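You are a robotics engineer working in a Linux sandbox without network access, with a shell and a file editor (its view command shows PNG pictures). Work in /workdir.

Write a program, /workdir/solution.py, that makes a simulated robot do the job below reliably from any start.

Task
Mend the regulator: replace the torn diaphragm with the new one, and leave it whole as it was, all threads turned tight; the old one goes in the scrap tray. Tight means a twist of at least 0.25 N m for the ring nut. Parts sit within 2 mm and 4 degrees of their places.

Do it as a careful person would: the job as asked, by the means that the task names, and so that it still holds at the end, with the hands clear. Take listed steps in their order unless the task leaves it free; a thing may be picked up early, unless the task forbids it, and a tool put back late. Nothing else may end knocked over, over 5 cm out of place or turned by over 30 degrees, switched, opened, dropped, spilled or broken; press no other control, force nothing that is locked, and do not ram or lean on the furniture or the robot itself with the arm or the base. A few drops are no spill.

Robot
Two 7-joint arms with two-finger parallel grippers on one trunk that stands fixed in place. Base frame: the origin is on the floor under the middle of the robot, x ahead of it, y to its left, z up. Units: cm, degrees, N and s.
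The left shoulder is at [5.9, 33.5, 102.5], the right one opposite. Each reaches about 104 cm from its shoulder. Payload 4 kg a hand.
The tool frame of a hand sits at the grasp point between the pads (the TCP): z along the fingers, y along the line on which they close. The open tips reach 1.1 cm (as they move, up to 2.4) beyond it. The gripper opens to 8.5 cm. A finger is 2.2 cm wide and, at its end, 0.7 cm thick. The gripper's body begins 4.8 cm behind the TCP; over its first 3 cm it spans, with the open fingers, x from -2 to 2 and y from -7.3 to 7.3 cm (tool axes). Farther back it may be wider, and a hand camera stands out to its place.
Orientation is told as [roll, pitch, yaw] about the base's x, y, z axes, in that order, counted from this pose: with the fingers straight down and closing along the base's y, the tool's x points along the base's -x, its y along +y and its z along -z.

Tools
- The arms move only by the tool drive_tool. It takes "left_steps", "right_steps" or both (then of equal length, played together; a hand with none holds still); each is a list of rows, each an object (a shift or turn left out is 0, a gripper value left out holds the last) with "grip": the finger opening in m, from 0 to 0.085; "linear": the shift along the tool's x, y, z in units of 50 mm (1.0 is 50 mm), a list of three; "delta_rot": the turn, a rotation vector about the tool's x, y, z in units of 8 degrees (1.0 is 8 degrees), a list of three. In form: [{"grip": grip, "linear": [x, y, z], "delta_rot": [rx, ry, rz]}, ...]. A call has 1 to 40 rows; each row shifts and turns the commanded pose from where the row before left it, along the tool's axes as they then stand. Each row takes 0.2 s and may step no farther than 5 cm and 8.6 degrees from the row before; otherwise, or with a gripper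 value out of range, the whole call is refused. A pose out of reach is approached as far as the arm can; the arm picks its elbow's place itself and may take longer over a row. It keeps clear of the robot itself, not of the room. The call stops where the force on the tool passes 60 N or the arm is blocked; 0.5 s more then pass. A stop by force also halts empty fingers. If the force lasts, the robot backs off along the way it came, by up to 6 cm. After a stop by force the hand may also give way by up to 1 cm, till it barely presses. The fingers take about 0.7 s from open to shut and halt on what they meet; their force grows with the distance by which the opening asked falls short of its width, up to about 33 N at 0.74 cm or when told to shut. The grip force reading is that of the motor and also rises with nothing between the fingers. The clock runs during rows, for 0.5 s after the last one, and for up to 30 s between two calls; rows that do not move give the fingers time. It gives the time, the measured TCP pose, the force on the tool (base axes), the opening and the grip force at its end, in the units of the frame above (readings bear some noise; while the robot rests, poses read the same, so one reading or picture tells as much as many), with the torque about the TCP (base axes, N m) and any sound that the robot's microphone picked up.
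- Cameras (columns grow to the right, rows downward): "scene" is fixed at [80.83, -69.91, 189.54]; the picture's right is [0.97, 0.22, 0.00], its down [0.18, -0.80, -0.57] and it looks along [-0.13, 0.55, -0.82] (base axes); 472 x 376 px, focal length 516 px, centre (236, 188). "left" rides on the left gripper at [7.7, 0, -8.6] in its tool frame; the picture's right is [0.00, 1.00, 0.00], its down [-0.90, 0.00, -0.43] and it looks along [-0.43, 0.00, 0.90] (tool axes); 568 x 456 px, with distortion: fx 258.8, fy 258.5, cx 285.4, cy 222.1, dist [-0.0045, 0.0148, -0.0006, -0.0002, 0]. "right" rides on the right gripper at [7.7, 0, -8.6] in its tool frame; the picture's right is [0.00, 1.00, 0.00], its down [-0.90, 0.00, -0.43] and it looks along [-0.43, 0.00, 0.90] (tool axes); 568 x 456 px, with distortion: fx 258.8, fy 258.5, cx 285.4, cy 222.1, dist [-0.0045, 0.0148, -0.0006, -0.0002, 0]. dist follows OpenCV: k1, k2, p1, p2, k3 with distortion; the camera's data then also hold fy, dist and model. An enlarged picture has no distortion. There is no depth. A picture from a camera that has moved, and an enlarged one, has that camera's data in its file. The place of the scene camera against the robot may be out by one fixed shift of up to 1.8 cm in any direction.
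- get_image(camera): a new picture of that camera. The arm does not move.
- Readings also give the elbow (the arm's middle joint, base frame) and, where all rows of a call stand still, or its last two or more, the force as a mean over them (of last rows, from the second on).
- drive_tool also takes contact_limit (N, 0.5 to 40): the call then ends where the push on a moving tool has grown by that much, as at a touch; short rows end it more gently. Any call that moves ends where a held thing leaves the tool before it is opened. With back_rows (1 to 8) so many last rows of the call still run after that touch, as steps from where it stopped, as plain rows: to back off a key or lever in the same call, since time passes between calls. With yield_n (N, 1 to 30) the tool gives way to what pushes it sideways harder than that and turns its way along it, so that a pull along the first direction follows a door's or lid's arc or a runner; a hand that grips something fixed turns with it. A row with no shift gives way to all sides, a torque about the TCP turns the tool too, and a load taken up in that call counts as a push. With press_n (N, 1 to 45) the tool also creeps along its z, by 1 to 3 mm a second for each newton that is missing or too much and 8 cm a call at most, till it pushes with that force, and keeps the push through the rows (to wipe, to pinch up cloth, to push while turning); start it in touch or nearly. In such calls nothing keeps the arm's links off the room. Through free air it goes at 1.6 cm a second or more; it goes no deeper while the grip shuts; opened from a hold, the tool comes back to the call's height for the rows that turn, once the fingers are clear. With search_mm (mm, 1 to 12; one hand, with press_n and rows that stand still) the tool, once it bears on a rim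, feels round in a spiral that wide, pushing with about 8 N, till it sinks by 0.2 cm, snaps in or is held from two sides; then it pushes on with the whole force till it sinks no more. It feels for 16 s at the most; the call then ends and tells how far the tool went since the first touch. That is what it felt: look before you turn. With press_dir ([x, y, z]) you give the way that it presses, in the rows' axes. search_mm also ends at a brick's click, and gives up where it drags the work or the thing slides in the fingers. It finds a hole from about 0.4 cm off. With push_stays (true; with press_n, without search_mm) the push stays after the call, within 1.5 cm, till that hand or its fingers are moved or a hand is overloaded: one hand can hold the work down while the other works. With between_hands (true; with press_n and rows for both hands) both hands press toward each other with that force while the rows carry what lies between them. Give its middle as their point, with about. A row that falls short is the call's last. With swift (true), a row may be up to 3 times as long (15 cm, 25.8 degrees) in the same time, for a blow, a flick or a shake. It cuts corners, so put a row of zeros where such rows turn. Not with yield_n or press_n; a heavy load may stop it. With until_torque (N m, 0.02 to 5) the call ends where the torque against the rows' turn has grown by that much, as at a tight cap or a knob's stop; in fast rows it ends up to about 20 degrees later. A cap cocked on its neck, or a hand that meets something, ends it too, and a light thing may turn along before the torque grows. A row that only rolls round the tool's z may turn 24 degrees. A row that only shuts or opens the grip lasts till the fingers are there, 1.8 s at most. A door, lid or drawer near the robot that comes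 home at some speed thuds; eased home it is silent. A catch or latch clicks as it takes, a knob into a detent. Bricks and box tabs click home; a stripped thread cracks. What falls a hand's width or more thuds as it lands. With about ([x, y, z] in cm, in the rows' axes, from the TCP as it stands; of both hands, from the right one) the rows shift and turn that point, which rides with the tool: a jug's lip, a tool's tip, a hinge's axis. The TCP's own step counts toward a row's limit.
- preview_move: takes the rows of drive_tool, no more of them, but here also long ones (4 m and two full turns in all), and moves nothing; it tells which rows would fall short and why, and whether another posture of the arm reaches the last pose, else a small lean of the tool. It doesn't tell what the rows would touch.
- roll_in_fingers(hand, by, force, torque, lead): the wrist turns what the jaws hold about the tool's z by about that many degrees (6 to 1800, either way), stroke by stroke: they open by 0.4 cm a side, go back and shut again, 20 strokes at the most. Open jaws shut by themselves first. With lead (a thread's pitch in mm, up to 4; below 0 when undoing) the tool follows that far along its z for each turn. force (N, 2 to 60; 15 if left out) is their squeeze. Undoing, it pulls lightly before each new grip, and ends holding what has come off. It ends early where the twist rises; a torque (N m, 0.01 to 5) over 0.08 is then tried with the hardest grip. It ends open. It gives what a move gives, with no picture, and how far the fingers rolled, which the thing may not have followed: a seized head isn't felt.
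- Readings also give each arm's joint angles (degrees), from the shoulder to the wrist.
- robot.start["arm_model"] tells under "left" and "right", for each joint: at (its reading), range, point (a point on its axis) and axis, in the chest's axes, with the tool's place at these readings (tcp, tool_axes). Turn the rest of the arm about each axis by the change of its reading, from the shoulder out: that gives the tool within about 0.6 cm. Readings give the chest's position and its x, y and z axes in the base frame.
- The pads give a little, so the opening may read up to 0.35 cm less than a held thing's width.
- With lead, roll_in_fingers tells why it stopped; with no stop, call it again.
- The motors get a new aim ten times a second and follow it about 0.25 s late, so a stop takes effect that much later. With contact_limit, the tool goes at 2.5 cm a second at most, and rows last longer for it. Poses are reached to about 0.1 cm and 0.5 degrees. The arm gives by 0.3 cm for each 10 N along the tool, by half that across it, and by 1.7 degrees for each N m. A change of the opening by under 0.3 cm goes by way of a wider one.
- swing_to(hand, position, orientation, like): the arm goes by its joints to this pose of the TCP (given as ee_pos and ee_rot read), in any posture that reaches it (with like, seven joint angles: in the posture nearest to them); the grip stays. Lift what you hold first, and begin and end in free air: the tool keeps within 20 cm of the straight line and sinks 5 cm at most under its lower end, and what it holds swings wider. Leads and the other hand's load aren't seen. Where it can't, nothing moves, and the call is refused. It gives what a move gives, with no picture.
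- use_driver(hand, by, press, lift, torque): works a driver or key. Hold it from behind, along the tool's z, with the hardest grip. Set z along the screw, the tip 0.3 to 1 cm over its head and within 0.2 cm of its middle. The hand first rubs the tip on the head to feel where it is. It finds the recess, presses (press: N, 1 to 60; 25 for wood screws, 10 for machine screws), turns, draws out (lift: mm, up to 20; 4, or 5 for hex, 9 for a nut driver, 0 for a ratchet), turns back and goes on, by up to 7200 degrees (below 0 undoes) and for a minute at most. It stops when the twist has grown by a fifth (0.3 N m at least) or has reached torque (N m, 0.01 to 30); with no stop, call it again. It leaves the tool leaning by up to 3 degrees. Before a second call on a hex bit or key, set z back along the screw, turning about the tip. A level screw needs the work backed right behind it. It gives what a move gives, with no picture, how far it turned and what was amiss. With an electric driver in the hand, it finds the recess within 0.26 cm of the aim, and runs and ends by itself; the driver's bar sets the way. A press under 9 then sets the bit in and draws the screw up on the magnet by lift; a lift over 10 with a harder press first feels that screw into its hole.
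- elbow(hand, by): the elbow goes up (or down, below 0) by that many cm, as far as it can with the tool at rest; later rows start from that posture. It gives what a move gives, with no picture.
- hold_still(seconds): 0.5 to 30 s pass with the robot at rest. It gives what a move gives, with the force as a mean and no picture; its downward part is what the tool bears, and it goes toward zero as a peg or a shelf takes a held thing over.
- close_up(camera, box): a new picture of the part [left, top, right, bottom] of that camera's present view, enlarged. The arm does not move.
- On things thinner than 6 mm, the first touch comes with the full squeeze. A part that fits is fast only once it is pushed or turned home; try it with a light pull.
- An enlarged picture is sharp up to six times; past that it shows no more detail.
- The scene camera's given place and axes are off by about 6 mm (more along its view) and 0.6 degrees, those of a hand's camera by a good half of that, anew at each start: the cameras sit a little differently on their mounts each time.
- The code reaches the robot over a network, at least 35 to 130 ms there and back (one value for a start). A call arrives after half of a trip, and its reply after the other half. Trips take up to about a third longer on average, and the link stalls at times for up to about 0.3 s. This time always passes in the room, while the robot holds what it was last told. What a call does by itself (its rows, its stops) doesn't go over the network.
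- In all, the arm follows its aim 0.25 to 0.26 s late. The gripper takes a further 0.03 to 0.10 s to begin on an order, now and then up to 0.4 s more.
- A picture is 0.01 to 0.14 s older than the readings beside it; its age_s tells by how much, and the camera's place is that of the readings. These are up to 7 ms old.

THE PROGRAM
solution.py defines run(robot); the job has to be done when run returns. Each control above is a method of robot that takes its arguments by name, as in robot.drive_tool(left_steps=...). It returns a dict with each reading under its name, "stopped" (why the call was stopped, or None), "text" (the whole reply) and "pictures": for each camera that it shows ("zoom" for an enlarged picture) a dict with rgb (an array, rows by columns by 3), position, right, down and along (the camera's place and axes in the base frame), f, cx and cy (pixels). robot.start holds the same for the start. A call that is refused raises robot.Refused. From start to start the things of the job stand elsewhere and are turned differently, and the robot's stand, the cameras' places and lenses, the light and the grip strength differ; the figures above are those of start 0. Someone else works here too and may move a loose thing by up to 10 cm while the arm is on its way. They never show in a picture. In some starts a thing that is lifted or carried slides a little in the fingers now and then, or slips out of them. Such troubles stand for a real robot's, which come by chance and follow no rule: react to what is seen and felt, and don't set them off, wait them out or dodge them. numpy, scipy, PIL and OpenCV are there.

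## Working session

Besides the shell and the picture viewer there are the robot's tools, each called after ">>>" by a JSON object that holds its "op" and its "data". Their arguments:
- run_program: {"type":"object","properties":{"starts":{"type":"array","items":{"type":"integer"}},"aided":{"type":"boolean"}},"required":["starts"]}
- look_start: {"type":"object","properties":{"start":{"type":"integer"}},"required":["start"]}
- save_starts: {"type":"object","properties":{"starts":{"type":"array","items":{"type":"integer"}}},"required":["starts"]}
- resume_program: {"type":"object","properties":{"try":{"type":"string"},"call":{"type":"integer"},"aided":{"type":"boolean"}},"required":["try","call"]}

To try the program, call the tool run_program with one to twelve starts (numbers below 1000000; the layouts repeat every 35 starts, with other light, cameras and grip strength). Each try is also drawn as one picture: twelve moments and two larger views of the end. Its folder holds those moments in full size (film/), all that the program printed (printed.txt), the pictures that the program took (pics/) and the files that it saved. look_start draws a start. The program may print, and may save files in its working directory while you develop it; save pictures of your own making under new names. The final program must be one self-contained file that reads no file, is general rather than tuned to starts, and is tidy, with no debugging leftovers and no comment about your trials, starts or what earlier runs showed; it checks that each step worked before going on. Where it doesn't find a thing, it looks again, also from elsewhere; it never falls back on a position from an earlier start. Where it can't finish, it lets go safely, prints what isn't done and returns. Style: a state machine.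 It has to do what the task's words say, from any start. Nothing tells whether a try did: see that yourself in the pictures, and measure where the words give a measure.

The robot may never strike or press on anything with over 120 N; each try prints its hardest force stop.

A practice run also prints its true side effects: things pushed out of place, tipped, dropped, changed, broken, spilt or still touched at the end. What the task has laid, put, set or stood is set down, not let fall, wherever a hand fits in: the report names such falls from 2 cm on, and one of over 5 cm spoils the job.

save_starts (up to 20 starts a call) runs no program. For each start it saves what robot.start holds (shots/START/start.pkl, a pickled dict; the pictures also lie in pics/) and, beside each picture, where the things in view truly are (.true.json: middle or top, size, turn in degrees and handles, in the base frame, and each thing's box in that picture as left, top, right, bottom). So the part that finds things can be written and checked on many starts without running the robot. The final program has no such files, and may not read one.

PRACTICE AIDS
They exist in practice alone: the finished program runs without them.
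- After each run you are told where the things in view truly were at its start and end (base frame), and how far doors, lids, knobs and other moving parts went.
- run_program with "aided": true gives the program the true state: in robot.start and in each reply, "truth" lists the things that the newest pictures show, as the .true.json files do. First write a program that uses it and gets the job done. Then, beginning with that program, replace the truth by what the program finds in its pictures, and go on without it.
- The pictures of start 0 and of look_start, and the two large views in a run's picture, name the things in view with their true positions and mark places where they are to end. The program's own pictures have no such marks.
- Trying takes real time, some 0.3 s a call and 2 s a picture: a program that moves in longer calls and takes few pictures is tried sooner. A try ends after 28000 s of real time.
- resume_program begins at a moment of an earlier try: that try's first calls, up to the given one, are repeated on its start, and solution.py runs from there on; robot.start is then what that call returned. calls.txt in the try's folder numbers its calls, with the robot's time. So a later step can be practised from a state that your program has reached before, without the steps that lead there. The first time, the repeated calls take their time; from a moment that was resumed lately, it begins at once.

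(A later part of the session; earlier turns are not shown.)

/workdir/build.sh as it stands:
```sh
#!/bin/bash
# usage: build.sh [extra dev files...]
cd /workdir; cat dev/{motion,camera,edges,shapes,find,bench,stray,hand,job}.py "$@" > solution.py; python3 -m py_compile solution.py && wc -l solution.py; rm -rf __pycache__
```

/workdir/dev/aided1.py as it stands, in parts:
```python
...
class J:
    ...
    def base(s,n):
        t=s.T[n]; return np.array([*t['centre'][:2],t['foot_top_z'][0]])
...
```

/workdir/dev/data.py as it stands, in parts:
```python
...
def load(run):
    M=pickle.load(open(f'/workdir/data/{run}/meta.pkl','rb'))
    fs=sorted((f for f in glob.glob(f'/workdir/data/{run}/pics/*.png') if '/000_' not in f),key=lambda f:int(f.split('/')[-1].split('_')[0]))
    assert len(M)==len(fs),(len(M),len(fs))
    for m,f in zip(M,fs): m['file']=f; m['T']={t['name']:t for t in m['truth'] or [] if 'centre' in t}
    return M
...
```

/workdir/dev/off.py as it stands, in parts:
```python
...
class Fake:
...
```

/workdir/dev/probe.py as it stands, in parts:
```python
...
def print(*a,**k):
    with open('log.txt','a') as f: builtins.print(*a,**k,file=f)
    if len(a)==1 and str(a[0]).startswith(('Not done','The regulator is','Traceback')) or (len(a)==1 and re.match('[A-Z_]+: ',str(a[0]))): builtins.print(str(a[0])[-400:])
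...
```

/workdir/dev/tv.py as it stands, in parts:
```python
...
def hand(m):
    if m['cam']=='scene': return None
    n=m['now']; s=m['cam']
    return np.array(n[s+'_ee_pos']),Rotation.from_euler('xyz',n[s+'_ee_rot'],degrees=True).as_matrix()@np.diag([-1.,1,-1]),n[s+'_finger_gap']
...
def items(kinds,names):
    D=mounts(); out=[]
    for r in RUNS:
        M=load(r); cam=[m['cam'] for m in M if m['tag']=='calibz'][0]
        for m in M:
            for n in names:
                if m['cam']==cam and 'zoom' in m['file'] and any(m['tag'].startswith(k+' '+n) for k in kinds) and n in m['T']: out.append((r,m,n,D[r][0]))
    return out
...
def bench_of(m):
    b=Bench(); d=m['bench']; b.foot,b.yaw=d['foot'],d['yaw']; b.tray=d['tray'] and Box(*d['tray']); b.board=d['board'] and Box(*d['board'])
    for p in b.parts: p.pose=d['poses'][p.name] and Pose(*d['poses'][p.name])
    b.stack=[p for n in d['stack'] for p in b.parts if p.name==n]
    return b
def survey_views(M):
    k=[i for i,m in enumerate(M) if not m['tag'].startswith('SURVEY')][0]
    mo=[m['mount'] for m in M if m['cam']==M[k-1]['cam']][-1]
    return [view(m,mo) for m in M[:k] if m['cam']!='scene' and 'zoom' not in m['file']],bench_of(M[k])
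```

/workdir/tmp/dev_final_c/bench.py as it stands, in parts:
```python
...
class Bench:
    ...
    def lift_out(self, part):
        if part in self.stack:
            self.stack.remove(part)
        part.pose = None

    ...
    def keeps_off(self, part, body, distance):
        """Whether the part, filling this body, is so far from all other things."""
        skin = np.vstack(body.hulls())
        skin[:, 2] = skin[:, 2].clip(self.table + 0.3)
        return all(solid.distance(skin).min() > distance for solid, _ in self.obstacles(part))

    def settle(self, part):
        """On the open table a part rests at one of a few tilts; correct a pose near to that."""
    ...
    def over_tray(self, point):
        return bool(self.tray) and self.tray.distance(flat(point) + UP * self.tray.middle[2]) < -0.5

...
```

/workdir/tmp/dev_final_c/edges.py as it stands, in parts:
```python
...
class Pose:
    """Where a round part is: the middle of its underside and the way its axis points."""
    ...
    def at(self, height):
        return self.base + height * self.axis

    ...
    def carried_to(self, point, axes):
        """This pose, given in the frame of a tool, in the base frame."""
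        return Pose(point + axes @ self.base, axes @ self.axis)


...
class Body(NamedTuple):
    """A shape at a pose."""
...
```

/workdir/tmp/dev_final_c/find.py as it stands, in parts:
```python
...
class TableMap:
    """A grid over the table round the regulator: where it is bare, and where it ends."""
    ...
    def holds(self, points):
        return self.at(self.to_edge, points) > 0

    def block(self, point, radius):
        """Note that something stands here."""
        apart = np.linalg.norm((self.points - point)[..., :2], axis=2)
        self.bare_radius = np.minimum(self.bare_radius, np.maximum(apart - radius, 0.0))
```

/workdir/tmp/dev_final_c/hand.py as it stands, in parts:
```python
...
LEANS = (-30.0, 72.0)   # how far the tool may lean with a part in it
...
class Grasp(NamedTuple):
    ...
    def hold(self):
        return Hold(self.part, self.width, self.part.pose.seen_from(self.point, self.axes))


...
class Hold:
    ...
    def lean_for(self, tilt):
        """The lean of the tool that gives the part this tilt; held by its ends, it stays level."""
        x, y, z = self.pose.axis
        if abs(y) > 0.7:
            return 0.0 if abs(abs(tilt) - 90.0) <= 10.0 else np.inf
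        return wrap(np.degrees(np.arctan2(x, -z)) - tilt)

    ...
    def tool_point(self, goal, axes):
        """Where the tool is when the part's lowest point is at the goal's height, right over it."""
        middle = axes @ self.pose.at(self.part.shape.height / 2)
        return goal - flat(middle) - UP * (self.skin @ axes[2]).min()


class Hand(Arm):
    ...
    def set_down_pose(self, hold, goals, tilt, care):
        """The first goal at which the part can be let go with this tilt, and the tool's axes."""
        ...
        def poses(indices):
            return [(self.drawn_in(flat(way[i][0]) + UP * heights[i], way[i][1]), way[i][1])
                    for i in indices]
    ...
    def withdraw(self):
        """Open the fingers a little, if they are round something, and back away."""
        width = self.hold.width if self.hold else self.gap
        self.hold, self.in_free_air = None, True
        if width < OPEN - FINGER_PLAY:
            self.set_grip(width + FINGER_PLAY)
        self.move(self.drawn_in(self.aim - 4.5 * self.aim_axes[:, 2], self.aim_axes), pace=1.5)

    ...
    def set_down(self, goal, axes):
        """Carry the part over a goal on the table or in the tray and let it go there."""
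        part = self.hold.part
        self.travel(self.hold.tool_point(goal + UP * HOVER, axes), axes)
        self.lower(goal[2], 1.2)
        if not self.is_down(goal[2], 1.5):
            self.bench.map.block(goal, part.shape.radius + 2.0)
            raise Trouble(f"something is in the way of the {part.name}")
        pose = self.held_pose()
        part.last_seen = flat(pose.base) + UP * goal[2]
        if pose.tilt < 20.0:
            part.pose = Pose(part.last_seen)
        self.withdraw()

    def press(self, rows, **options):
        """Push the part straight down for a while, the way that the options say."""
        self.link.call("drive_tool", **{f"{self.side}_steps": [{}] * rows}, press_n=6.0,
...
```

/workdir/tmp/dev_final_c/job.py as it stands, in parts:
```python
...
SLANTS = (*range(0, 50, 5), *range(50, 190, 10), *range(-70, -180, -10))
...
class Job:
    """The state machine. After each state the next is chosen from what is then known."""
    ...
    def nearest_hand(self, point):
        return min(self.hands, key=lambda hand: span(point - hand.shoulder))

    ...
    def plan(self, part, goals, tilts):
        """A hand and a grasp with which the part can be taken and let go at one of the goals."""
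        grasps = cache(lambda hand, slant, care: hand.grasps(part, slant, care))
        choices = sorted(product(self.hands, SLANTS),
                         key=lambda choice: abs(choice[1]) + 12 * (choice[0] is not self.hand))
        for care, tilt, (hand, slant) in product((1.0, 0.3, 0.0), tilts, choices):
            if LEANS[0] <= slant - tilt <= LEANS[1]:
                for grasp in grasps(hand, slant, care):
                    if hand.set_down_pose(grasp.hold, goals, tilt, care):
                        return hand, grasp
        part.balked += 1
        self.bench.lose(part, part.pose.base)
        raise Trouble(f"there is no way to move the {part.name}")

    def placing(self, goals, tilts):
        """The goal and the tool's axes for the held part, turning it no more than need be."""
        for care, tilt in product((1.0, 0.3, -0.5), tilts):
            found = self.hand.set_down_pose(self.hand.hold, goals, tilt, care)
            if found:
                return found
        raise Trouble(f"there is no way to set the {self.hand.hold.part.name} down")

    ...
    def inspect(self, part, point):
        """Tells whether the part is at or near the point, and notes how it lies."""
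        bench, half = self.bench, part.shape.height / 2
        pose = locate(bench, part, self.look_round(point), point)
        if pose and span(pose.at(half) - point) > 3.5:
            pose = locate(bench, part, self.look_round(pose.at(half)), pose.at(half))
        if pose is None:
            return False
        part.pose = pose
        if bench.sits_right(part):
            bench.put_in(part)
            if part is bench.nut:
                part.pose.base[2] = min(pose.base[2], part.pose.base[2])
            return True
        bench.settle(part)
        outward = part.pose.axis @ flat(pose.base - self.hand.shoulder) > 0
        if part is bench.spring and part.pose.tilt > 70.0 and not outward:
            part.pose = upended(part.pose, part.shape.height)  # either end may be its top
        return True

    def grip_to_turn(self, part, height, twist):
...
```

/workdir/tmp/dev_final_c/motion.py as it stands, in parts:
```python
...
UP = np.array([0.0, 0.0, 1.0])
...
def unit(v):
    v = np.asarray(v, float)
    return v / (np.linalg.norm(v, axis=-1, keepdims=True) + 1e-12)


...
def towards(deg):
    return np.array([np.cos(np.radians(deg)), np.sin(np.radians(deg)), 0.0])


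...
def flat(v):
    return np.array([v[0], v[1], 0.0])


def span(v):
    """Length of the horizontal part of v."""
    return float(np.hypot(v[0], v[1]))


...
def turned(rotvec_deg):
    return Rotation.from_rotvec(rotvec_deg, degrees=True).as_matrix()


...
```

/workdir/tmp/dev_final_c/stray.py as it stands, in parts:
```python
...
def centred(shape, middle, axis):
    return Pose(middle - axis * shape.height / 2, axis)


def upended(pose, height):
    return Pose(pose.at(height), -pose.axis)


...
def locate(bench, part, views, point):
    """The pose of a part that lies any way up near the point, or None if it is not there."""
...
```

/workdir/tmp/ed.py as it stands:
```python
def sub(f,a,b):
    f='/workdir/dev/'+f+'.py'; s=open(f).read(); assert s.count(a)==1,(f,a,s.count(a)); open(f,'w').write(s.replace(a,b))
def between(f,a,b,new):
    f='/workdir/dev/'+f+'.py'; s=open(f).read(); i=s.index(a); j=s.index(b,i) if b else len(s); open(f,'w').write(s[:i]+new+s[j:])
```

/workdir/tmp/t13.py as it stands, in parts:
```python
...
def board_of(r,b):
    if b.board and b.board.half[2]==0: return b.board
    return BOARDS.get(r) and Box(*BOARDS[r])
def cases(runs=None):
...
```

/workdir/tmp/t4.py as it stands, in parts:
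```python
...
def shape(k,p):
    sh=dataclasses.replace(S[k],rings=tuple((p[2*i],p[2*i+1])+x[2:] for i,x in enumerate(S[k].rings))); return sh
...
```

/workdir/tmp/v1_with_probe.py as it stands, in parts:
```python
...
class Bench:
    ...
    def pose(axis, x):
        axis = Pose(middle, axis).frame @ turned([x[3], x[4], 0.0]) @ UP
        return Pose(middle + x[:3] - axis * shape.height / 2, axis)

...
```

```bash
cd /workdir/tmp && export OMP_NUM_THREADS=1 && cat > t71.py <<'E'
__name__='x'; exec(open('/workdir/tmp/t13.py').read())
for run,idx in (('068_start30067',[73,78,83,103,118]),('066_start30034',[42,92])):
  for r,i,b,part,point,V,t in cases([run]):
    if i not in idx: continue
    p=locate(b,part,V,point); print(r,i,p and (p.at(part.shape.height/2),round(p.tilt)),t['centre'],t['tilt'])
    M=load(r); SV,_=survey_views(M); b.map=TableMap(SV,b.foot)
    J=Job(Fake(0)); J.bench=b
    for h in J.hands: h.bench=b
    J.hand=J.nearest_hand(b.foot)
    for q in (p,upended(p,part.shape.height)):
        part.pose=q; b.settle(part); out=part.pose.axis@unit(flat(q.base-J.hand.shoulder))
        try:
            spots=J.spots(part); hd,g=J.plan(part,spots,part.release_tilts)
            tilt=next(t for c,t in product((1,.3,-.5),part.release_tilts) if hd.set_down_pose(g.hold,spots,t,c))
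            print('   outward %.2f'%out,hd.side,'slant %.0f'%g.hold.lean_for(0),'release tilt',tilt)
        except Trouble as e: print('   outward %.2f'%out,e)
E
python3 t71.py
```

```text
068_start30067 73 (array([ 64.9 , -12.33,  74.89]), 90) [65.0, -12.4, 75.0] 90
   outward 0.02 right slant 80 release tilt 90.0
   outward -0.07 right slant 50 release tilt 0.0
068_start30067 78 (array([ 65.18, -10.92,  74.89]), 90) [65.3, -10.9, 75.0] 90
   outward 0.04 right slant 80 release tilt 90.0
   outward -0.09 right slant 50 release tilt 0.0
068_start30067 83 (array([ 65.04, -11.12,  74.89]), 90) [65.2, -11.2, 75.0] 90
   outward 0.00 right slant 70 release tilt 90.0
   outward -0.05 right slant 60 release tilt 0.0
068_start30067 103 (array([ 65.62, -10.86,  74.89]), 90) [65.7, -10.9, 75.0] 90
   outward -0.09 right slant 50 release tilt 0.0
   outward 0.03 right slant 80 release tilt 90.0
068_start30067 118 (array([ 65.18, -11.06,  74.89]), 90) [65.3, -11.1, 75.0] 90
   outward 0.07 right slant 80 release tilt 90.0
   outward -0.12 right slant 50 release tilt 0.0
066_start30034 42 (array([70.34,  8.95, 74.96]), 90) [70.5, 8.9, 75.0] 90
   outward -0.09 left slant 90 release tilt 90.0
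   outward 0.04 left slant 80 release tilt 90.0
066_start30034 92 (array([87.3 , 31.81, 74.96]), 90) [87.3, 31.6, 75.0] 90
   outward 0.95 there is no way to move the spring
   outward -0.95 there is no way to move the spring
```

```bash
cd /workdir/tmp && export OMP_NUM_THREADS=1 && cat > e.py <<'E'
from ed import *
sub('job','''        grasps = cache(lambda hand, slant, care: hand.grasps(part, slant, care))
        choices = sorted(product(self.hands, SLANTS),
                         key=lambda choice: abs(choice[1]) + 12 * (choice[0] is not self.hand))
        for care, tilt, (hand, slant) in product((1.0, 0.3, 0.0), tilts, choices):
            if LEANS[0] <= slant - tilt <= LEANS[1]:
                for grasp in grasps(hand, slant, care):
''','''        poses = [part.pose]
        if part is self.bench.spring and part.pose.tilt > 70.0:  # either end may be its top
            poses.append(upended(part.pose, part.shape.height))
            poses.sort(key=lambda pose: span(pose.base - self.hand.shoulder))
        ends = range(len(poses))
        grasps = cache(lambda hand, slant, care, end: hand.grasps(part, slant, care))
        choices = sorted(product(self.hands, SLANTS),
                         key=lambda choice: abs(choice[1]) + 12 * (choice[0] is not self.hand))
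        for care, tilt, end, (hand, slant) in product((1.0, 0.3, 0.0), tilts, ends, choices):
            part.pose = poses[end]
            if LEANS[0] <= slant - tilt <= LEANS[1]:
                for grasp in grasps(hand, slant, care, end):
''')
sub('job','''                part.pose.base[2] = min(pose.base[2], part.pose.base[2])
            return True
        bench.settle(part)
        outward = part.pose.axis @ flat(pose.base - self.hand.shoulder) > 0
        if part is bench.spring and part.pose.tilt > 70.0 and not outward:
            part.pose = upended(part.pose, part.shape.height)  # either end may be its top
        return True
''','''                part.pose.base[2] = min(pose.base[2], part.pose.base[2])
        else:
            bench.settle(part)
        return True
''')
E
python3 e.py; sed -n 130,176p ../dev/stray.py
cat > t72.py <<'E'
# closed-loop planner Monte Carlo: pick-ups till a tumbled part stands
__name__='x'; exec(open('/workdir/tmp/t13.py').read())
def setup(run,tag):
    M=load(run); V,b0=survey_views(M); m=[m for m in M if m['tag'].startswith(tag)][0]; b=bench_of(m); b.board=board_of(run,b); b.map=TableMap(V,b.foot)
    J=Job(Fake(int(run.split('start')[1])%35)); J.bench=b
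    for h in J.hands:
        h.bench=b; J.link.now[h.side+'_joint angles']=[*J.link.now[h.side+'_joint angles'][:6],0.0]
    return J
def tumbled(J,part,tilt,rng):
    b=J.bench; b.lift_out(part)
    while True:
        axis=turned(tilt*towards(rng.uniform(0,360)))@UP
        p=b.foot+rng.uniform(6,20)*towards(rng.uniform(0,360)); pose=centred(part.shape,p,axis); pose.base[2]+=b.table-Body(part.shape,pose).lowest
        if b.map.holds(p) and not b.over_tray(p) and b.keeps_off(part,Body(part.shape,pose),0.1): return pose
def rounds(J,part):
    b=J.bench; J.hand=J.nearest_hand(b.foot); log=[]
    for n in range(1,8):
        spots=J.spots(part)
        try:
            hand,g=J.plan(part,spots,part.release_tilts); hold=g.hold
            J.hand=hand; hand.hold=hold; hand.aim,hand.aim_axes=g.point,g.axes; b.lift_out(part)
            goal,axes=J.placing(spots,part.release_tilts)
        except Trouble as e: J.hand.hold=None; return 'X%d'%n,log
        hand.hold=None
        p=hold.pose.carried_to(hold.tool_point(goal,axes),axes); log.append((hand.side[0],round(hold.lean_for(0)) if np.isfinite(hold.lean_for(0)) else 'e',round(p.tilt),*(goal-b.foot)[:2].round().astype(int).tolist()))
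        if p.tilt<=part.topples+1: return str(n),log
        part.pose=p; b.settle(part)
    return 'LOOP',log
rng=np.random.default_rng(int(sys.argv[2])); N=int(sys.argv[3])
RUNS=['068_start30045','068_start30067','068_start30078','068_start30089','066_start30001','066_start30012']
Js=[setup(r,'FIT spring') for r in RUNS]
for name,tilt in eval(sys.argv[1]):
    res=[]; t0=time.time()
    for r,J in zip(RUNS,Js):
        part=getattr(J.bench,name); keep=part.pose; st=list(J.bench.stack)
        for k in range(N):
            part.pose=p0=tumbled(J,part,tilt,rng); J.bench.in_doubt=False
            n,log=rounds(J,part); res.append(n)
            if not n.isdigit() or int(n)>3: print('   ',r,name,n,(p0.at(part.shape.height/2)-J.bench.foot).round(1),log,flush=True)
        part.pose=keep; J.bench.stack[:]=st
    print(name,tilt,sorted(Counter(res).items()),'%.0fs'%(time.time()-t0),flush=True)
E
(timeout 500 python3 t72.py "[('spring',90),('new',130)]" 1 10 > o1 2>&1 &); timeout 500 python3 t72.py "[('bonnet',100),('nut',180),('nut',90)]" 2 6 > o2 2>&1; cat o1 o2
```

```text
    ring = [seat + 0.39 * towards(turn) for turn in range(0, 360, 15)]
    return np.mean(view.lookup(view.colours["brass"], view.project(ring))) > 0.4


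def evidence(views, shape, pose, others):
    """The share of a shape's edges that the views, each by itself, bear out; and their number."""
    counts = [len(Tracer(view, shape, pose, others).pixels) for view in views]
    shares = [fit_shape([view], shape, pose, 0.03 * view.axes.T[:2], (), others)[1]
              for view in views]
    return np.dot(shares, counts) / max(sum(counts), 1), sum(counts)


def locate(bench, part, views, point):
    """The pose of a part that lies any way up near the point, or None if it is not there."""
    shape, others, home = part.shape, bench.occluders(part), bench.fitted_pose(part)

    def borne_out(seeds, play, least=0.46):
        for seed in seeds:
            pose, agreement = fit_shape(views, shape, seed, play * np.eye(3),
                                        7.0 * seed.frame.T[:2], others)
            if agreement > 0.33:
                share, count = evidence(views, shape, pose, others)
                if share > least:
                    yield pose, 1.0 + (share - 0.25) * count

    outlines = [item for item in poses_by_outline(bench, part, views, point) if item[1] > 0.3]
    seeds = []
    if part is not bench.spring:
        thickness = shape.tiers[0][1] if part is bench.new else shape.height
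        for found, _ in outlines[:6]:
            for pose in (found, upended(found, thickness)):
                if all(angle(pose.axis, other.axis) > 10.0 for other in seeds):
                    seeds.append(pose)
    found = list(borne_out(seeds, 0.25))
    if span(point - bench.foot) < 1.0 and not (part is bench.old and seat_is_empty(bench, views)):
        found += borne_out([home], 0.1)
        if not found:
            perched = poses_by_edges(shape, views, home.at(shape.height / 2 + 1.2))
            found += borne_out(perched[:4], 0.2, least=0.5)
    found += [(pose, fit) for pose, fit in outlines if fit > 0.7]
    for pose, _ in sorted(found, key=lambda item: -item[1]):
        if Body(shape, pose).lowest > bench.table - 0.5:
            other = upended(pose, shape.height)
            if part is bench.nut and abs(pose.tilt - 90.0) < 30.0:  # its edges look alike
                return other if plainness(views, other) > plainness(views, pose) else pose
            return other if part is bench.spring and pose.tilt > 90.0 else pose
    return None
Traceback (most recent call last):
  File "/workdir/tmp/t72.py", line 31, in <module>
    Js=[setup(r,'FIT spring') for r in RUNS]
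        ~~~~~^^^^^^^^^^^^^^^^
  File "/workdir/tmp/t72.py", line 5, in setup
    J=Job(Fake(int(run.split('start')[1])%35)); J.bench=b
          ~~~~^^^^^^^^^^^^^^^^^^^^^^^^^^^^^^^
  File "<string>", line 6, in __init__
FileNotFoundError: [Errno 2] No such file or directory: '/workdir/shots/24/start.pkl'
Traceback (most recent call last):
  File "/workdir/tmp/t72.py", line 31, in <module>
    Js=[setup(r,'FIT spring') for r in RUNS]
        ~~~~~^^^^^^^^^^^^^^^^
  File "/workdir/tmp/t72.py", line 5, in setup
    J=Job(Fake(int(run.split('start')[1])%35)); J.bench=b
          ~~~~^^^^^^^^^^^^^^^^^^^^^^^^^^^^^^^
  File "<string>", line 6, in __init__
FileNotFoundError: [Errno 2] No such file or directory: '/workdir/shots/24/start.pkl'
```

```bash
cd /workdir/tmp && export OMP_NUM_THREADS=1 && sed -i "s/Fake(int(run.split('start')\[1\])%35)/Fake(0)/" t72.py && (timeout 500 python3 t72.py "[('spring',90),('new',130)]" 1 10 > o1 2>&1 &); timeout 500 python3 t72.py "[('bonnet',100),('nut',180),('nut',90)]" 2 6 > o2 2>&1; cat o1 o2
```

```text
    066_start30001 spring LOOP [13.   1.4  0.9] [('l', 'e', 90, 3, 8), ('l', 'e', 90, 3, 8), ('l', 'e', 90, 3, 8), ('l', 'e', 90, 3, 8), ('l', 'e', 90, 3, 8), ('l', 'e', 90, 3, 8), ('l', 'e', 90, 3, 8)]
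spring 90 [('1', 45), ('2', 14), ('LOOP', 1)] 178s
bonnet 100 [('1', 28), ('2', 8)] 78s
nut 180 [('2', 34), ('3', 2)] 68s
nut 90 [('1', 35), ('2', 1)] 39s
```

```bash
cd /workdir/tmp && export OMP_NUM_THREADS=1 && cat o1; pkill -f t72.py; sed -n '/^class TableMap/,$p' ../dev/find.py; cat > e.py <<'E'
from ed import *
sub('hand','''            part.pose = Pose(part.last_seen)
        self.withdraw()
''','''            part.pose = Pose(part.last_seen)
        else:
            self.bench.map.block(goal, 1.0)  # should it be laid down again, then elsewhere
        self.withdraw()
''')
E
python3 e.py; sed -i 's/        part.pose=p; b.settle(part)/        part.pose=p; b.settle(part); b.map.block(goal,1.0)/; s/            n,log=rounds(J,part); res.append(n)/            import copy; m0=copy.deepcopy(J.bench.map); n,log=rounds(J,part); res.append(n); J.bench.map=m0/' t72.py
(timeout 520 python3 t72.py "[('spring',90),('new',130)]" 1 10 > o1 2>&1 &); timeout 520 python3 t72.py "[('bonnet',100),('nut',180),('nut',90),('spring',90)]" 2 6 > o2 2>&1; cat o1 o2
```

```text
    066_start30001 spring LOOP [13.   1.4  0.9] [('l', 'e', 90, 3, 8), ('l', 'e', 90, 3, 8), ('l', 'e', 90, 3, 8), ('l', 'e', 90, 3, 8), ('l', 'e', 90, 3, 8), ('l', 'e', 90, 3, 8), ('l', 'e', 90, 3, 8)]
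spring 90 [('1', 45), ('2', 14), ('LOOP', 1)] 178s
new 130 [('1', 49), ('2', 11)] 127s
class TableMap:
    """A grid over the table round the regulator: where it is bare, and where it ends."""

    STEP, COUNT = 0.5, 181

    def __init__(self, views, foot):
        steps = self.STEP * (np.arange(self.COUNT) - self.COUNT // 2)
        self.points = foot + np.stack(np.meshgrid(steps, steps, [0.0], indexing="ij"), -1)[:, :, 0]
        near = np.linalg.norm(self.points - foot, axis=2) < 13.0
        seen, bare = np.zeros(near.shape), np.zeros(near.shape)
        for view in views:
            pixels = view.project(self.points)
            shown = view.shows(pixels)
            smooth = cv2.erode((view.colours["grey"] & ~view.busy).astype(np.uint8), None)
            plain = shown & (view.lookup(smooth, pixels) > 0)
            light = view.lookup(view.rgb, pixels).mean(2)
            if np.any(plain & near):
                plain &= light > 0.75 * np.median(light[plain & near])
                labels = cv2.connectedComponents(plain.astype(np.uint8), connectivity=4)[1]
                bare += labels == np.bincount(labels[plain & near]).argmax()
                seen += shown
        sure = np.argwhere((bare > 0.75 * seen) | near)[:, ::-1].astype(np.int32)
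        top = cv2.fillConvexPoly(np.zeros(near.shape, np.uint8), cv2.convexHull(sure), 1)
        self.bare_radius, self.to_edge = (
            self.STEP * cv2.distanceTransform(np.pad(mask, 1), cv2.DIST_L2, 5)[1:-1, 1:-1]
            for mask in (top * (bare > 0), top))

    def at(self, grid, points):
        """The values of a grid at these points; nought outside it."""
        index = np.rint((points - self.points[0, 0])[..., :2] / self.STEP) + 1
        return np.pad(grid, 1)[tuple(np.moveaxis(index.clip(0, self.COUNT + 1).astype(int), -1, 0))]

    def holds(self, points):
        return self.at(self.to_edge, points) > 0

    def block(self, point, radius):
        """Note that something stands here."""
        apart = np.linalg.norm((self.points - point)[..., :2], axis=2)
        self.bare_radius = np.minimum(self.bare_radius, np.maximum(apart - radius, 0.0))
spring 90 [('1', 45), ('2', 14), ('3', 1)] 151s
new 130 [('1', 49), ('2', 11)] 122s
bonnet 100 [('1', 28), ('2', 8)] 76s
nut 180 [('2', 34), ('3', 2)] 66s
nut 90 [('1', 35), ('2', 1)] 34s
spring 90 [('1', 28), ('2', 7), ('3', 1)] 115s
```

```bash
cd /workdir && ./build.sh && cp solution.py tmp/final_d.py && mkdir -p tmp/dev_final_d && cp dev/{motion,camera,edges,shapes,find,bench,stray,hand,job}.py tmp/dev_final_d/ && awk 'length>100' solution.py; cp tmp/final_c.py solution.py; cat dev/tumble.py; cat dev/release.py
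```

```text
2281 solution.py


# ---- development only: tumbles parts on purpose, to practise the recovery
_next3=Job.next_step
TODO=[]; KEEP={}
def sabotage(self,part,kind,x):
    b=self.bench; spots=self.spots(part); print('  SABOTAGE',part.name,kind,x)
    tilts=[x,-x] if kind in('tilt','over') else [0]
    keep=part.topples,part.grips; part.topples=180
    if kind=='wall':
        pts=b.map.points.reshape(-1,3); d=(b.board if x[0]=='board' else b.tray).distance(pts+UP*1.5)
        spots=sorted(pts[(abs(d-x[1])<.1)&b.map.holds(pts)&(np.linalg.norm(pts-b.foot,axis=1)>9)],key=lambda p:span(p-b.foot))[:30]
        part.grips=tuple(part.grips[i] for i in x[2]); tilts=[part.lying_tilts[0],-part.lying_tilts[0]]
    try:
        if not self.hand.hold: self.fetch(part,spots,tilts)
        goal,axes=self.placing(spots,tilts+([np.sign(x)*60] if kind=='tilt' else []))
    finally: part.topples,part.grips=keep
    h=self.hand
    if kind in('wall','over'):
        h.set_down(goal,axes); part.pose=None; return
    if kind=='tilt': goal=goal+UP*(1.0 if part is not b.nut else 0.3)
    if kind=='fall': goal=goal+UP*x
    if kind=='off': goal=flat(b.foot)+UP*(b.top()+.8)+x*unit(flat(goal-b.foot)); axes=h.aim_axes
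    h.travel(h.hold.tool_point(goal,axes),axes); h.set_grip(h.hold.width+1.5); h.force(8); h.check_hold()
def next_step3(self):
    s=_next3(self); b=self.bench
    if b.map is None:
        TODO[:]=PLANS[min(PLANS,key=lambda k:np.linalg.norm(np.subtract(STARTS[k],self.link.now['left_ee_pos'])))]
        return s
    part=s[1] or (b.old if s[0] is State.SCRAP else None)
    if s[0] is State.SEARCH:
        for p in list(KEEP):
            if KEEP[p][1]: p.grips=KEEP.pop(p)[0]
        t=_true(part)
        if t and t['centre'][2]<60: return State.DONE,None
    if s[0] in(State.LAY_ASIDE,State.SCRAP) and not self.hand.hold and part in KEEP: KEEP[part][1]=True
    if TODO and TODO[0][1] in('wall','over','grips') and s[0] is State.LAY_ASIDE and not self.hand.hold and part.name==TODO[0][0] and part.pose.tilt>45:
        name,kind,x=TODO.pop(0)
        if kind=='grips':
            KEEP[part]=[part.grips,True]; part.grips=tuple(part.grips[i] for i in x); print('  SABOTAGE grips',x); return s
        try: sabotage(self,part,kind,x)
        except Trouble as e: print('  (sabotage) '+str(e))
        return self.next_step()
    calm=all(p.pose and (p in b.stack or b.stands_free(p) or p is b.old and b.over_tray(p.middle)) or (self.hand.hold and self.hand.hold.part is p and abs(self.hand.hold.lean_for(0))<30) for p in b.parts) and not b.in_doubt*len(b.stack)
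    if s[0] in(State.UNSCREW,State.LAY_ASIDE,State.SCRAP,State.FIT) and calm:
        for p in list(KEEP): p.grips=KEEP.pop(p)[0]
        while TODO and TODO[0][1] in('wall','over','grips'): print('  (skipped)',TODO.pop(0))
        if not TODO and STOP: return State.DONE,None
        if TODO:
            name,kind,x=TODO[0]; p=[q for q in b.parts if q.name==name][0]
            if kind=='off': ok=p is part
            else: ok=not self.hand.hold and (p not in b.stack or p is part)
            if ok:
                TODO.pop(0)
                try: sabotage(self,p,kind,x)
                except Trouble as e: print('  (sabotage) '+str(e))
                return self.next_step()
    return s
Job.next_step=next_step3
MOST_VISITS=20
_take=Hand.take
def take(self,g):
    print('    take',self.side,g.part.name,'w %.1f lean0 %.0f tool lean %.0f'%(g.width,g.hold.lean_for(0),angle(g.axes[:,2],-UP))); _take(self,g); print('    gap %.2f'%self.gap)
Hand.take=take


# ---- development only: pictures round the release of a tilted part
def _snap(h,what,part):
    h.camera.close(h.position+2*h.axes[:,2],6.0); t=_true(part)
    print('    SNAP#%d'%len(META),what,'thought %.0f'%(h.held_pose().tilt if h.hold else -1),'true',t and (t['centre'],t['tilt']),'F',h.reading('ft_force'),'gap %.2f %.0fN'%(h.gap,h.reading('gripper_force')),'tcp',h.position)
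_lower2=Hand.lower
def lower2(self,*a):
    odd=self.held_pose().tilt>20
    if odd: _snap(self,'hover',self.hold.part)
    _lower2(self,*a)
    if odd: _snap(self,'touch',self.hold.part)
Hand.lower=lower2
_withdraw=Hand.withdraw
def withdraw(self):
    if not(self.hold and self.held_pose().tilt>20 and self.grips(self.hold.width)): return _withdraw(self)
    part=self.hold.part; sg=self.set_grip
    def set_grip(w): sg(w); _snap(self,'opened',part)
    self.set_grip=set_grip
    try: _withdraw(self)
    finally: del self.set_grip
    _snap(self,'backed',part)
Hand.withdraw=withdraw
_take2=Hand.take
def take2(self,g):
    odd=g.part.pose.tilt>20
    _take2(self,g)
    if odd: _snap(self,'taken',g.part)
Hand.take=take2
_drive4=Arm.drive
def drive4(self,st,*a,**k):
    t0=self.link.now['t']; j0=self.reading('joint angles'); held=self.hold and self.hold.part.name; p0=self.aim
    r=_drive4(self,st,*a,**k)
    if held and (len(st)>12 or 'left the tool' in (self.link.now['stopped'] or '')):
        print('    CARRY',held,len(st),'rows %.1fs'%(self.link.now['t']-t0),(self.link.now['stopped'] or '')[:18],'gap %.2f %.0fN'%(self.gap,self.reading('gripper_force')),p0,'->',self.position,j0,'->',self.reading('joint angles'))
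    return r
Arm.drive=drive4
```

```bash
cd /workdir && cat > tmp/plan.py <<'E'
STOP=False; STARTS={0:[0,0,0]}
PLANS={0:[('spring','tilt',40),('spring','tilt',-28),('bonnet','tilt',-60),('spring','tilt',-50)]}
E
./build.sh dev/probe.py dev/tumble.py tmp/plan.py
```

```text
2436 solution.py
```

>>> {"op": "run_program", "data": {"starts": [30067,30001,30045], "aided": true}}

```text
start 30067: the program ran to its end; ended at 650 s after 434 calls; force stops 0; side effects: none; picture: runs/070_start30067/film.png
truly, at the start (base frame, cm): diaphragm middle [67.4, -20.6, 75.1], turned 65.0 degrees; bonnet middle [57.3, -2.1, 82.3], turned -45.0 degrees; ring nut middle [57.3, -2.1, 80.2], turned -45.0 degrees; scrap tray top [88.1, -20.4, 74.4], turned -30.0 degrees
truly, at the end (base frame, cm): diaphragm middle [67.4, -20.6, 75.1], turned 65.0 degrees; spring middle [62.2, -30.0, 75.0], turned 86.0 degrees; bonnet middle [74.8, 0.2, 76.4], turned 16.0 degrees; ring nut middle [66.5, 1.9, 74.8], turned -17.0 degrees; torn diaphragm middle [57.3, -2.1, 80.7], turned -45.0 degrees; scrap tray top [88.1, -20.4, 74.4], turned -30.0 degrees
truly, parts that move: brown kit box inner wall turns from 90 (shut) to 0 (open) degrees: 0 at the start, 0 to 0 on the way, 0 at the end; brown kit box wall top turns from 90 (shut) to 0 (open) degrees: -0 at the start, -0 to -0 on the way, -0 at the end; brown kit box right front ear turns from 90 (shut) to 0 (open) degrees: -0 at the start, -0 to -0 on the way, -0 at the end
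SEARCH: the close views do not agree
UNCOVER: the close views do not agree
SEARCH: the close views do not agree
UNCOVER: the close views do not agree
SEARCH: the close views do not agree
SEARCH: the close views do not agree
SEARCH: the close views do not agree
Not done: the new diaphragm is not in its place; the spring is not in its place; the bonnet is not in its place; the ring nut is not in its place; the torn diaphragm is not in the scrap tray; the ring nut is not tightened

start 30001: the program ran to its end; ended at 1044 s after 603 calls; force stops 0; side effects: none; picture: runs/070_start30001/film.png
truly, at the start (base frame, cm): diaphragm middle [67.0, -15.9, 75.1], turned -137.0 degrees; bonnet middle [64.3, 4.9, 82.3], turned -45.0 degrees; ring nut middle [64.3, 4.9, 80.2], turned -45.0 degrees; scrap tray top [84.7, -8.9, 74.4], turned -98.0 degrees
truly, at the end (base frame, cm): bonnet middle [64.4, 4.9, 82.3], turned 136.0 degrees; ring nut middle [64.3, 4.9, 80.2], turned -20.0 degrees; torn diaphragm middle [84.8, -8.8, 75.5], turned -45.0 degrees; scrap tray top [84.8, -8.9, 74.4], turned -98.0 degrees
FIT: the ring nut is not where it was
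The regulator is mended.

start 30045: the program ran to its end; ended at 845 s after 505 calls; force stops 0; side effects: none; picture: runs/070_start30045/film.png
truly, at the start (base frame, cm): diaphragm middle [67.1, 33.1, 75.1], turned 69.0 degrees; bonnet middle [52.0, 44.0, 82.3], turned 0.0 degrees; ring nut middle [52.0, 44.0, 80.2], turned 0.0 degrees; scrap tray top [66.5, 46.6, 74.4], turned 137.0 degrees; scrap tray middle [66.5, 46.6, 75.2], turned 137.0 degrees; regulator leaflet middle [75.3, 72.4, 87.3], turned 7.0 degrees
truly, at the end (base frame, cm): bonnet middle [52.0, 44.0, 82.3], turned 0.0 degrees; ring nut middle [52.0, 44.0, 80.2], turned 174.0 degrees; torn diaphragm middle [66.4, 46.5, 75.5], turned 0.0 degrees; scrap tray top [66.5, 46.6, 74.4], turned 137.0 degrees
The regulator is mended.
```

```bash
cd /workdir && cp tmp/final_d.py solution.py; ./keep.sh 070; for r in 30067 30001 30045; do echo == $r; grep -E "SABOTAGE|sabotage|LOCATE|take|^[0-9]+ |!|: " data/070_start$r/log.txt | grep -v "fit#" | cut -c1-170 | sed -n 8,90p; done
```

```text
4.1G
/dev/vda        252G   11G   71G  14% /
== 30067
185 LAY_ASIDE spring
  SABOTAGE spring tilt 40
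    take right spring w 1.9 lean0 15 tool lean 15
  (sabotage) the spring is not in the fingers
207 SEARCH spring
  LOCATE#26 spring at [ 60.56 -15.41  74.52] -> (array([ 60.02, -15.44,  74.92]), 'tilt 90') true ([60.1, -15.5, 75.0], 90) 0.7s
228 LAY_ASIDE spring
    take right spring w 1.9 lean0 70 tool lean 20
254 SCRAP 
  SABOTAGE spring tilt -28
    take right spring w 1.9 lean0 -0 tool lean 0
  (sabotage) the spring is not in the fingers
278 SEARCH spring
  LOCATE#33 spring at [74.1  -1.5  74.52] -> None true ([62.2, -30.0, 75.0], 90) 0.8s
SEARCH: the close views do not agree
328 UNCOVER 
UNCOVER: the close views do not agree
359 SEARCH spring
  LOCATE#58 spring at [73.99 -1.46 74.52] -> None true ([62.2, -30.0, 75.0], 90) 0.8s
SEARCH: the close views do not agree
423 UNCOVER 
UNCOVER: the close views do not agree
453 SEARCH spring
  LOCATE#83 spring at [74.03 -1.42 74.52] -> None true ([62.2, -30.0, 75.0], 90) 0.9s
SEARCH: the close views do not agree
514 SEARCH spring
  LOCATE#98 spring at [74.13 -1.51 74.52] -> None true ([62.2, -30.0, 75.0], 90) 0.9s
SEARCH: the close views do not agree
577 SEARCH spring
  LOCATE#113 spring at [74.05 -1.49 74.52] -> None true ([62.2, -30.0, 75.0], 90) 0.9s
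SEARCH: the close views do not agree
642 SEARCH spring
Not done: the new diaphragm is not in its place; the spring is not in its place; the bonnet is not in its place; the ring nut is not in its place; the torn diaphragm is n
== 30001
240 LAY_ASIDE spring
  SABOTAGE spring tilt 40
    take left spring w 1.9 lean0 15 tool lean 15
  (sabotage) the spring is not in the fingers
260 SEARCH spring
  LOCATE#36 spring at [68.11 17.13 74.51] -> (array([68.01, 17.26, 74.89]), 'tilt 90') true ([68.1, 17.2, 75.0], 90) 0.7s
280 LAY_ASIDE spring
    take left spring w 1.9 lean0 70 tool lean 23
307 SEARCH spring
  LOCATE#41 spring at [63.15 -7.01 74.51] -> (array([63.09, -6.97, 74.91]), 'tilt 90') true ([63.2, -7.0, 75.0], 90) 0.7s
335 LAY_ASIDE spring
    take left spring w 1.9 lean0 70 tool lean 23
367 SCRAP 
  SABOTAGE spring tilt -28
    take left spring w 1.9 lean0 -0 tool lean 0
  (sabotage) the spring is not in the fingers
389 SEARCH spring
  LOCATE#48 spring at [76.58  5.79 74.51] -> None true ([66.7, 14.9, 75.0], 90) 0.8s
  LOCATE#51 spring at [66.69 14.87 74.51] -> (array([66.6 , 14.95, 74.91]), 'tilt 90') true ([66.7, 14.9, 75.0], 90) 0.7s
421 LAY_ASIDE spring
    take left spring w 1.9 lean0 80 tool lean 10
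445 SEARCH spring
  LOCATE#56 spring at [67.65 15.73 74.51] -> (array([67.62, 15.83, 74.89]), 'tilt 90') true ([67.7, 15.8, 75.0], 90) 0.8s
465 LAY_ASIDE spring
    take left spring w 1.9 lean0 70 tool lean 23
485 SEARCH spring
  LOCATE#61 spring at [68.47 20.19 74.51] -> (array([68.16, 19.95, 75.71]), 'tilt 0') true ([68.2, 19.9, 75.7], 0) 0.8s
525 RECHECK torn diaphragm
  LOCATE#64 torn diaphragm at [64.36  4.95 80.39] -> (array([64.34,  4.95, 80.62]), 'tilt 0') true ([64.3, 4.9, 80.7], 0) 3.5s
544 SCRAP 
  SABOTAGE bonnet tilt -60
    take left bonnet w 3.0 lean0 -0 tool lean 0
  (sabotage) the bonnet is not in the fingers
571 SEARCH bonnet
  LOCATE#70 bonnet at [71.46 17.44 74.51] -> (array([71.58, 18.01, 75.72]), 'tilt 100') true ([71.6, 18.0, 75.7], 100) 4.1s
592 LAY_ASIDE bonnet
    take left bonnet w 4.2 lean0 -70 tool lean 33
620 SEARCH bonnet
  LOCATE#75 bonnet at [70.59 24.45 74.51] -> (array([71.03, 25.05, 75.73]), 'tilt 100') true ([71.1, 25.0, 75.8], 100) 4.3s
641 LAY_ASIDE bonnet
    take left bonnet w 3.0 lean0 60 tool lean 41
667 SCRAP 
  SABOTAGE spring tilt -50
    take left spring w 1.9 lean0 -0 tool lean 0
  (sabotage) the spring is not in the fingers
691 SEARCH spring
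  LOCATE#82 spring at [67.91 21.56 74.51] -> (array([67.99, 21.58, 74.91]), 'tilt 90') true ([68.1, 21.5, 75.0], 90) 0.7s
712 LAY_ASIDE spring
    take left spring w 1.9 lean0 70 tool lean 20
735 SEARCH spring
  LOCATE#87 spring at [63.85 15.57 74.51] -> (array([63.83, 15.63, 74.91]), 'tilt 90') true ([63.9, 15.5, 75.0], 90) 0.7s
757 LAY_ASIDE spring
    take left spring w 1.9 lean0 70 tool lean 20
780 SCRAP 
    take left torn diaphragm w 1.2 lean0 35 tool lean 35
808 FIT new diaphragm
    take left new diaphragm w 1.2 lean0 15 tool lean 15
830 FIT spring
    take left spring w 1.9 lean0 -0 tool lean 0
854 FIT bonnet
    take left bonnet w 3.0 lean0 -0 tool lean 0
879 ALIGN 
896 FIT ring nut
FIT: the ring nut is not where it was
899 SEARCH ring nut
  LOCATE#109 ring nut at [75.76  5.85 74.51] -> (array([75.59,  5.85, 74.91]), 'tilt 0') true ([75.6, 5.8, 74.8], 0) 3.1s
915 FIT ring nut
    take left ring nut w 5.7 lean0 10 tool lean 10
942 TIGHTEN 
1032 CHECK 
1037 DONE 
== 30045
185 LAY_ASIDE spring
  SABOTAGE spring tilt 40
    take left spring w 1.9 lean0 15 tool lean 15
  (sabotage) the spring is not in the fingers
205 SEARCH spring
  LOCATE#26 spring at [62.1  55.36 74.52] -> (array([62.1 , 55.33, 74.91]), 'tilt 90') true ([62.2, 55.4, 75.0], 90) 0.8s
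226 LAY_ASIDE spring
    take left spring w 1.9 lean0 80 tool lean 10
249 SEARCH spring
  LOCATE#31 spring at [66.97 58.11 74.52] -> (array([66.79, 57.94, 74.91]), 'tilt 90') true ([67.0, 58.0, 75.0], 90) 0.8s
272 LAY_ASIDE spring
    take left spring w 1.9 lean0 70 tool lean 22
302 SCRAP 
  SABOTAGE spring tilt -28
    take left spring w 1.9 lean0 -0 tool lean 0
  (sabotage) the spring is not in the fingers
324 SEARCH spring
  LOCATE#38 spring at [59.57 56.79 74.52] -> (array([59.6 , 56.57, 74.92]), 'tilt 90') true ([59.8, 56.7, 75.0], 90) 0.8s
344 LAY_ASIDE spring
    take left spring w 1.9 lean0 80 tool lean 18
366 SEARCH spring
  LOCATE#43 spring at [61.56 56.41 74.52] -> (array([61.52, 56.36, 74.92]), 'tilt 90') true ([61.6, 56.5, 75.0], 90) 0.7s
388 LAY_ASIDE spring
    take left spring w 1.9 lean0 60 tool lean 30
414 SCRAP 
  SABOTAGE bonnet tilt -60
    take left bonnet w 3.0 lean0 -0 tool lean 0
  (sabotage) the bonnet is not in the fingers
434 SEARCH bonnet
  LOCATE#50 bonnet at [45.95 59.78 74.52] -> (array([45.96, 59.94, 75.72]), 'tilt 100') true ([45.9, 59.9, 75.7], 100) 3.4s
458 LAY_ASIDE bonnet
    take left bonnet w 3.0 lean0 50 tool lean 50
482 SCRAP 
  SABOTAGE spring tilt -50
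    take left spring w 1.9 lean0 -0 tool lean 0
  (sabotage) the spring is not in the fingers
526 SEARCH spring
  LOCATE#57 spring at [48.35 51.97 74.52] -> (array([48.44, 51.94, 74.92]), 'tilt 90') true ([48.5, 52.0, 75.0], 90) 0.7s
548 LAY_ASIDE spring
    take left spring w 1.9 lean0 70 tool lean 23
571 SEARCH spring
  LOCATE#62 spring at [60.73 38.32 74.52] -> (array([60.92, 38.01, 75.72]), 'tilt 0') true ([61.0, 38.0, 75.7], 0) 0.9s
592 RECHECK torn diaphragm
  LOCATE#65 torn diaphragm at [52.02 43.99 80.4 ] -> (array([51.99, 43.95, 80.65]), 'tilt 1') true ([52.0, 44.0, 80.7], 0) 1.0s
610 SCRAP 
    take left torn diaphragm w 1.2 lean0 -0 tool lean 0
633 FIT new diaphragm
    take left new diaphragm w 1.2 lean0 -0 tool lean 0
654 FIT spring
    take left spring w 1.9 lean0 -0 tool lean 0
677 FIT bonnet
    take left bonnet w 3.0 lean0 -0 tool lean 0
700 ALIGN 
716 FIT ring nut
    take left ring nut w 5.7 lean0 -0 tool lean 0
740 TIGHTEN 
823 CHECK 
838 DONE 
```

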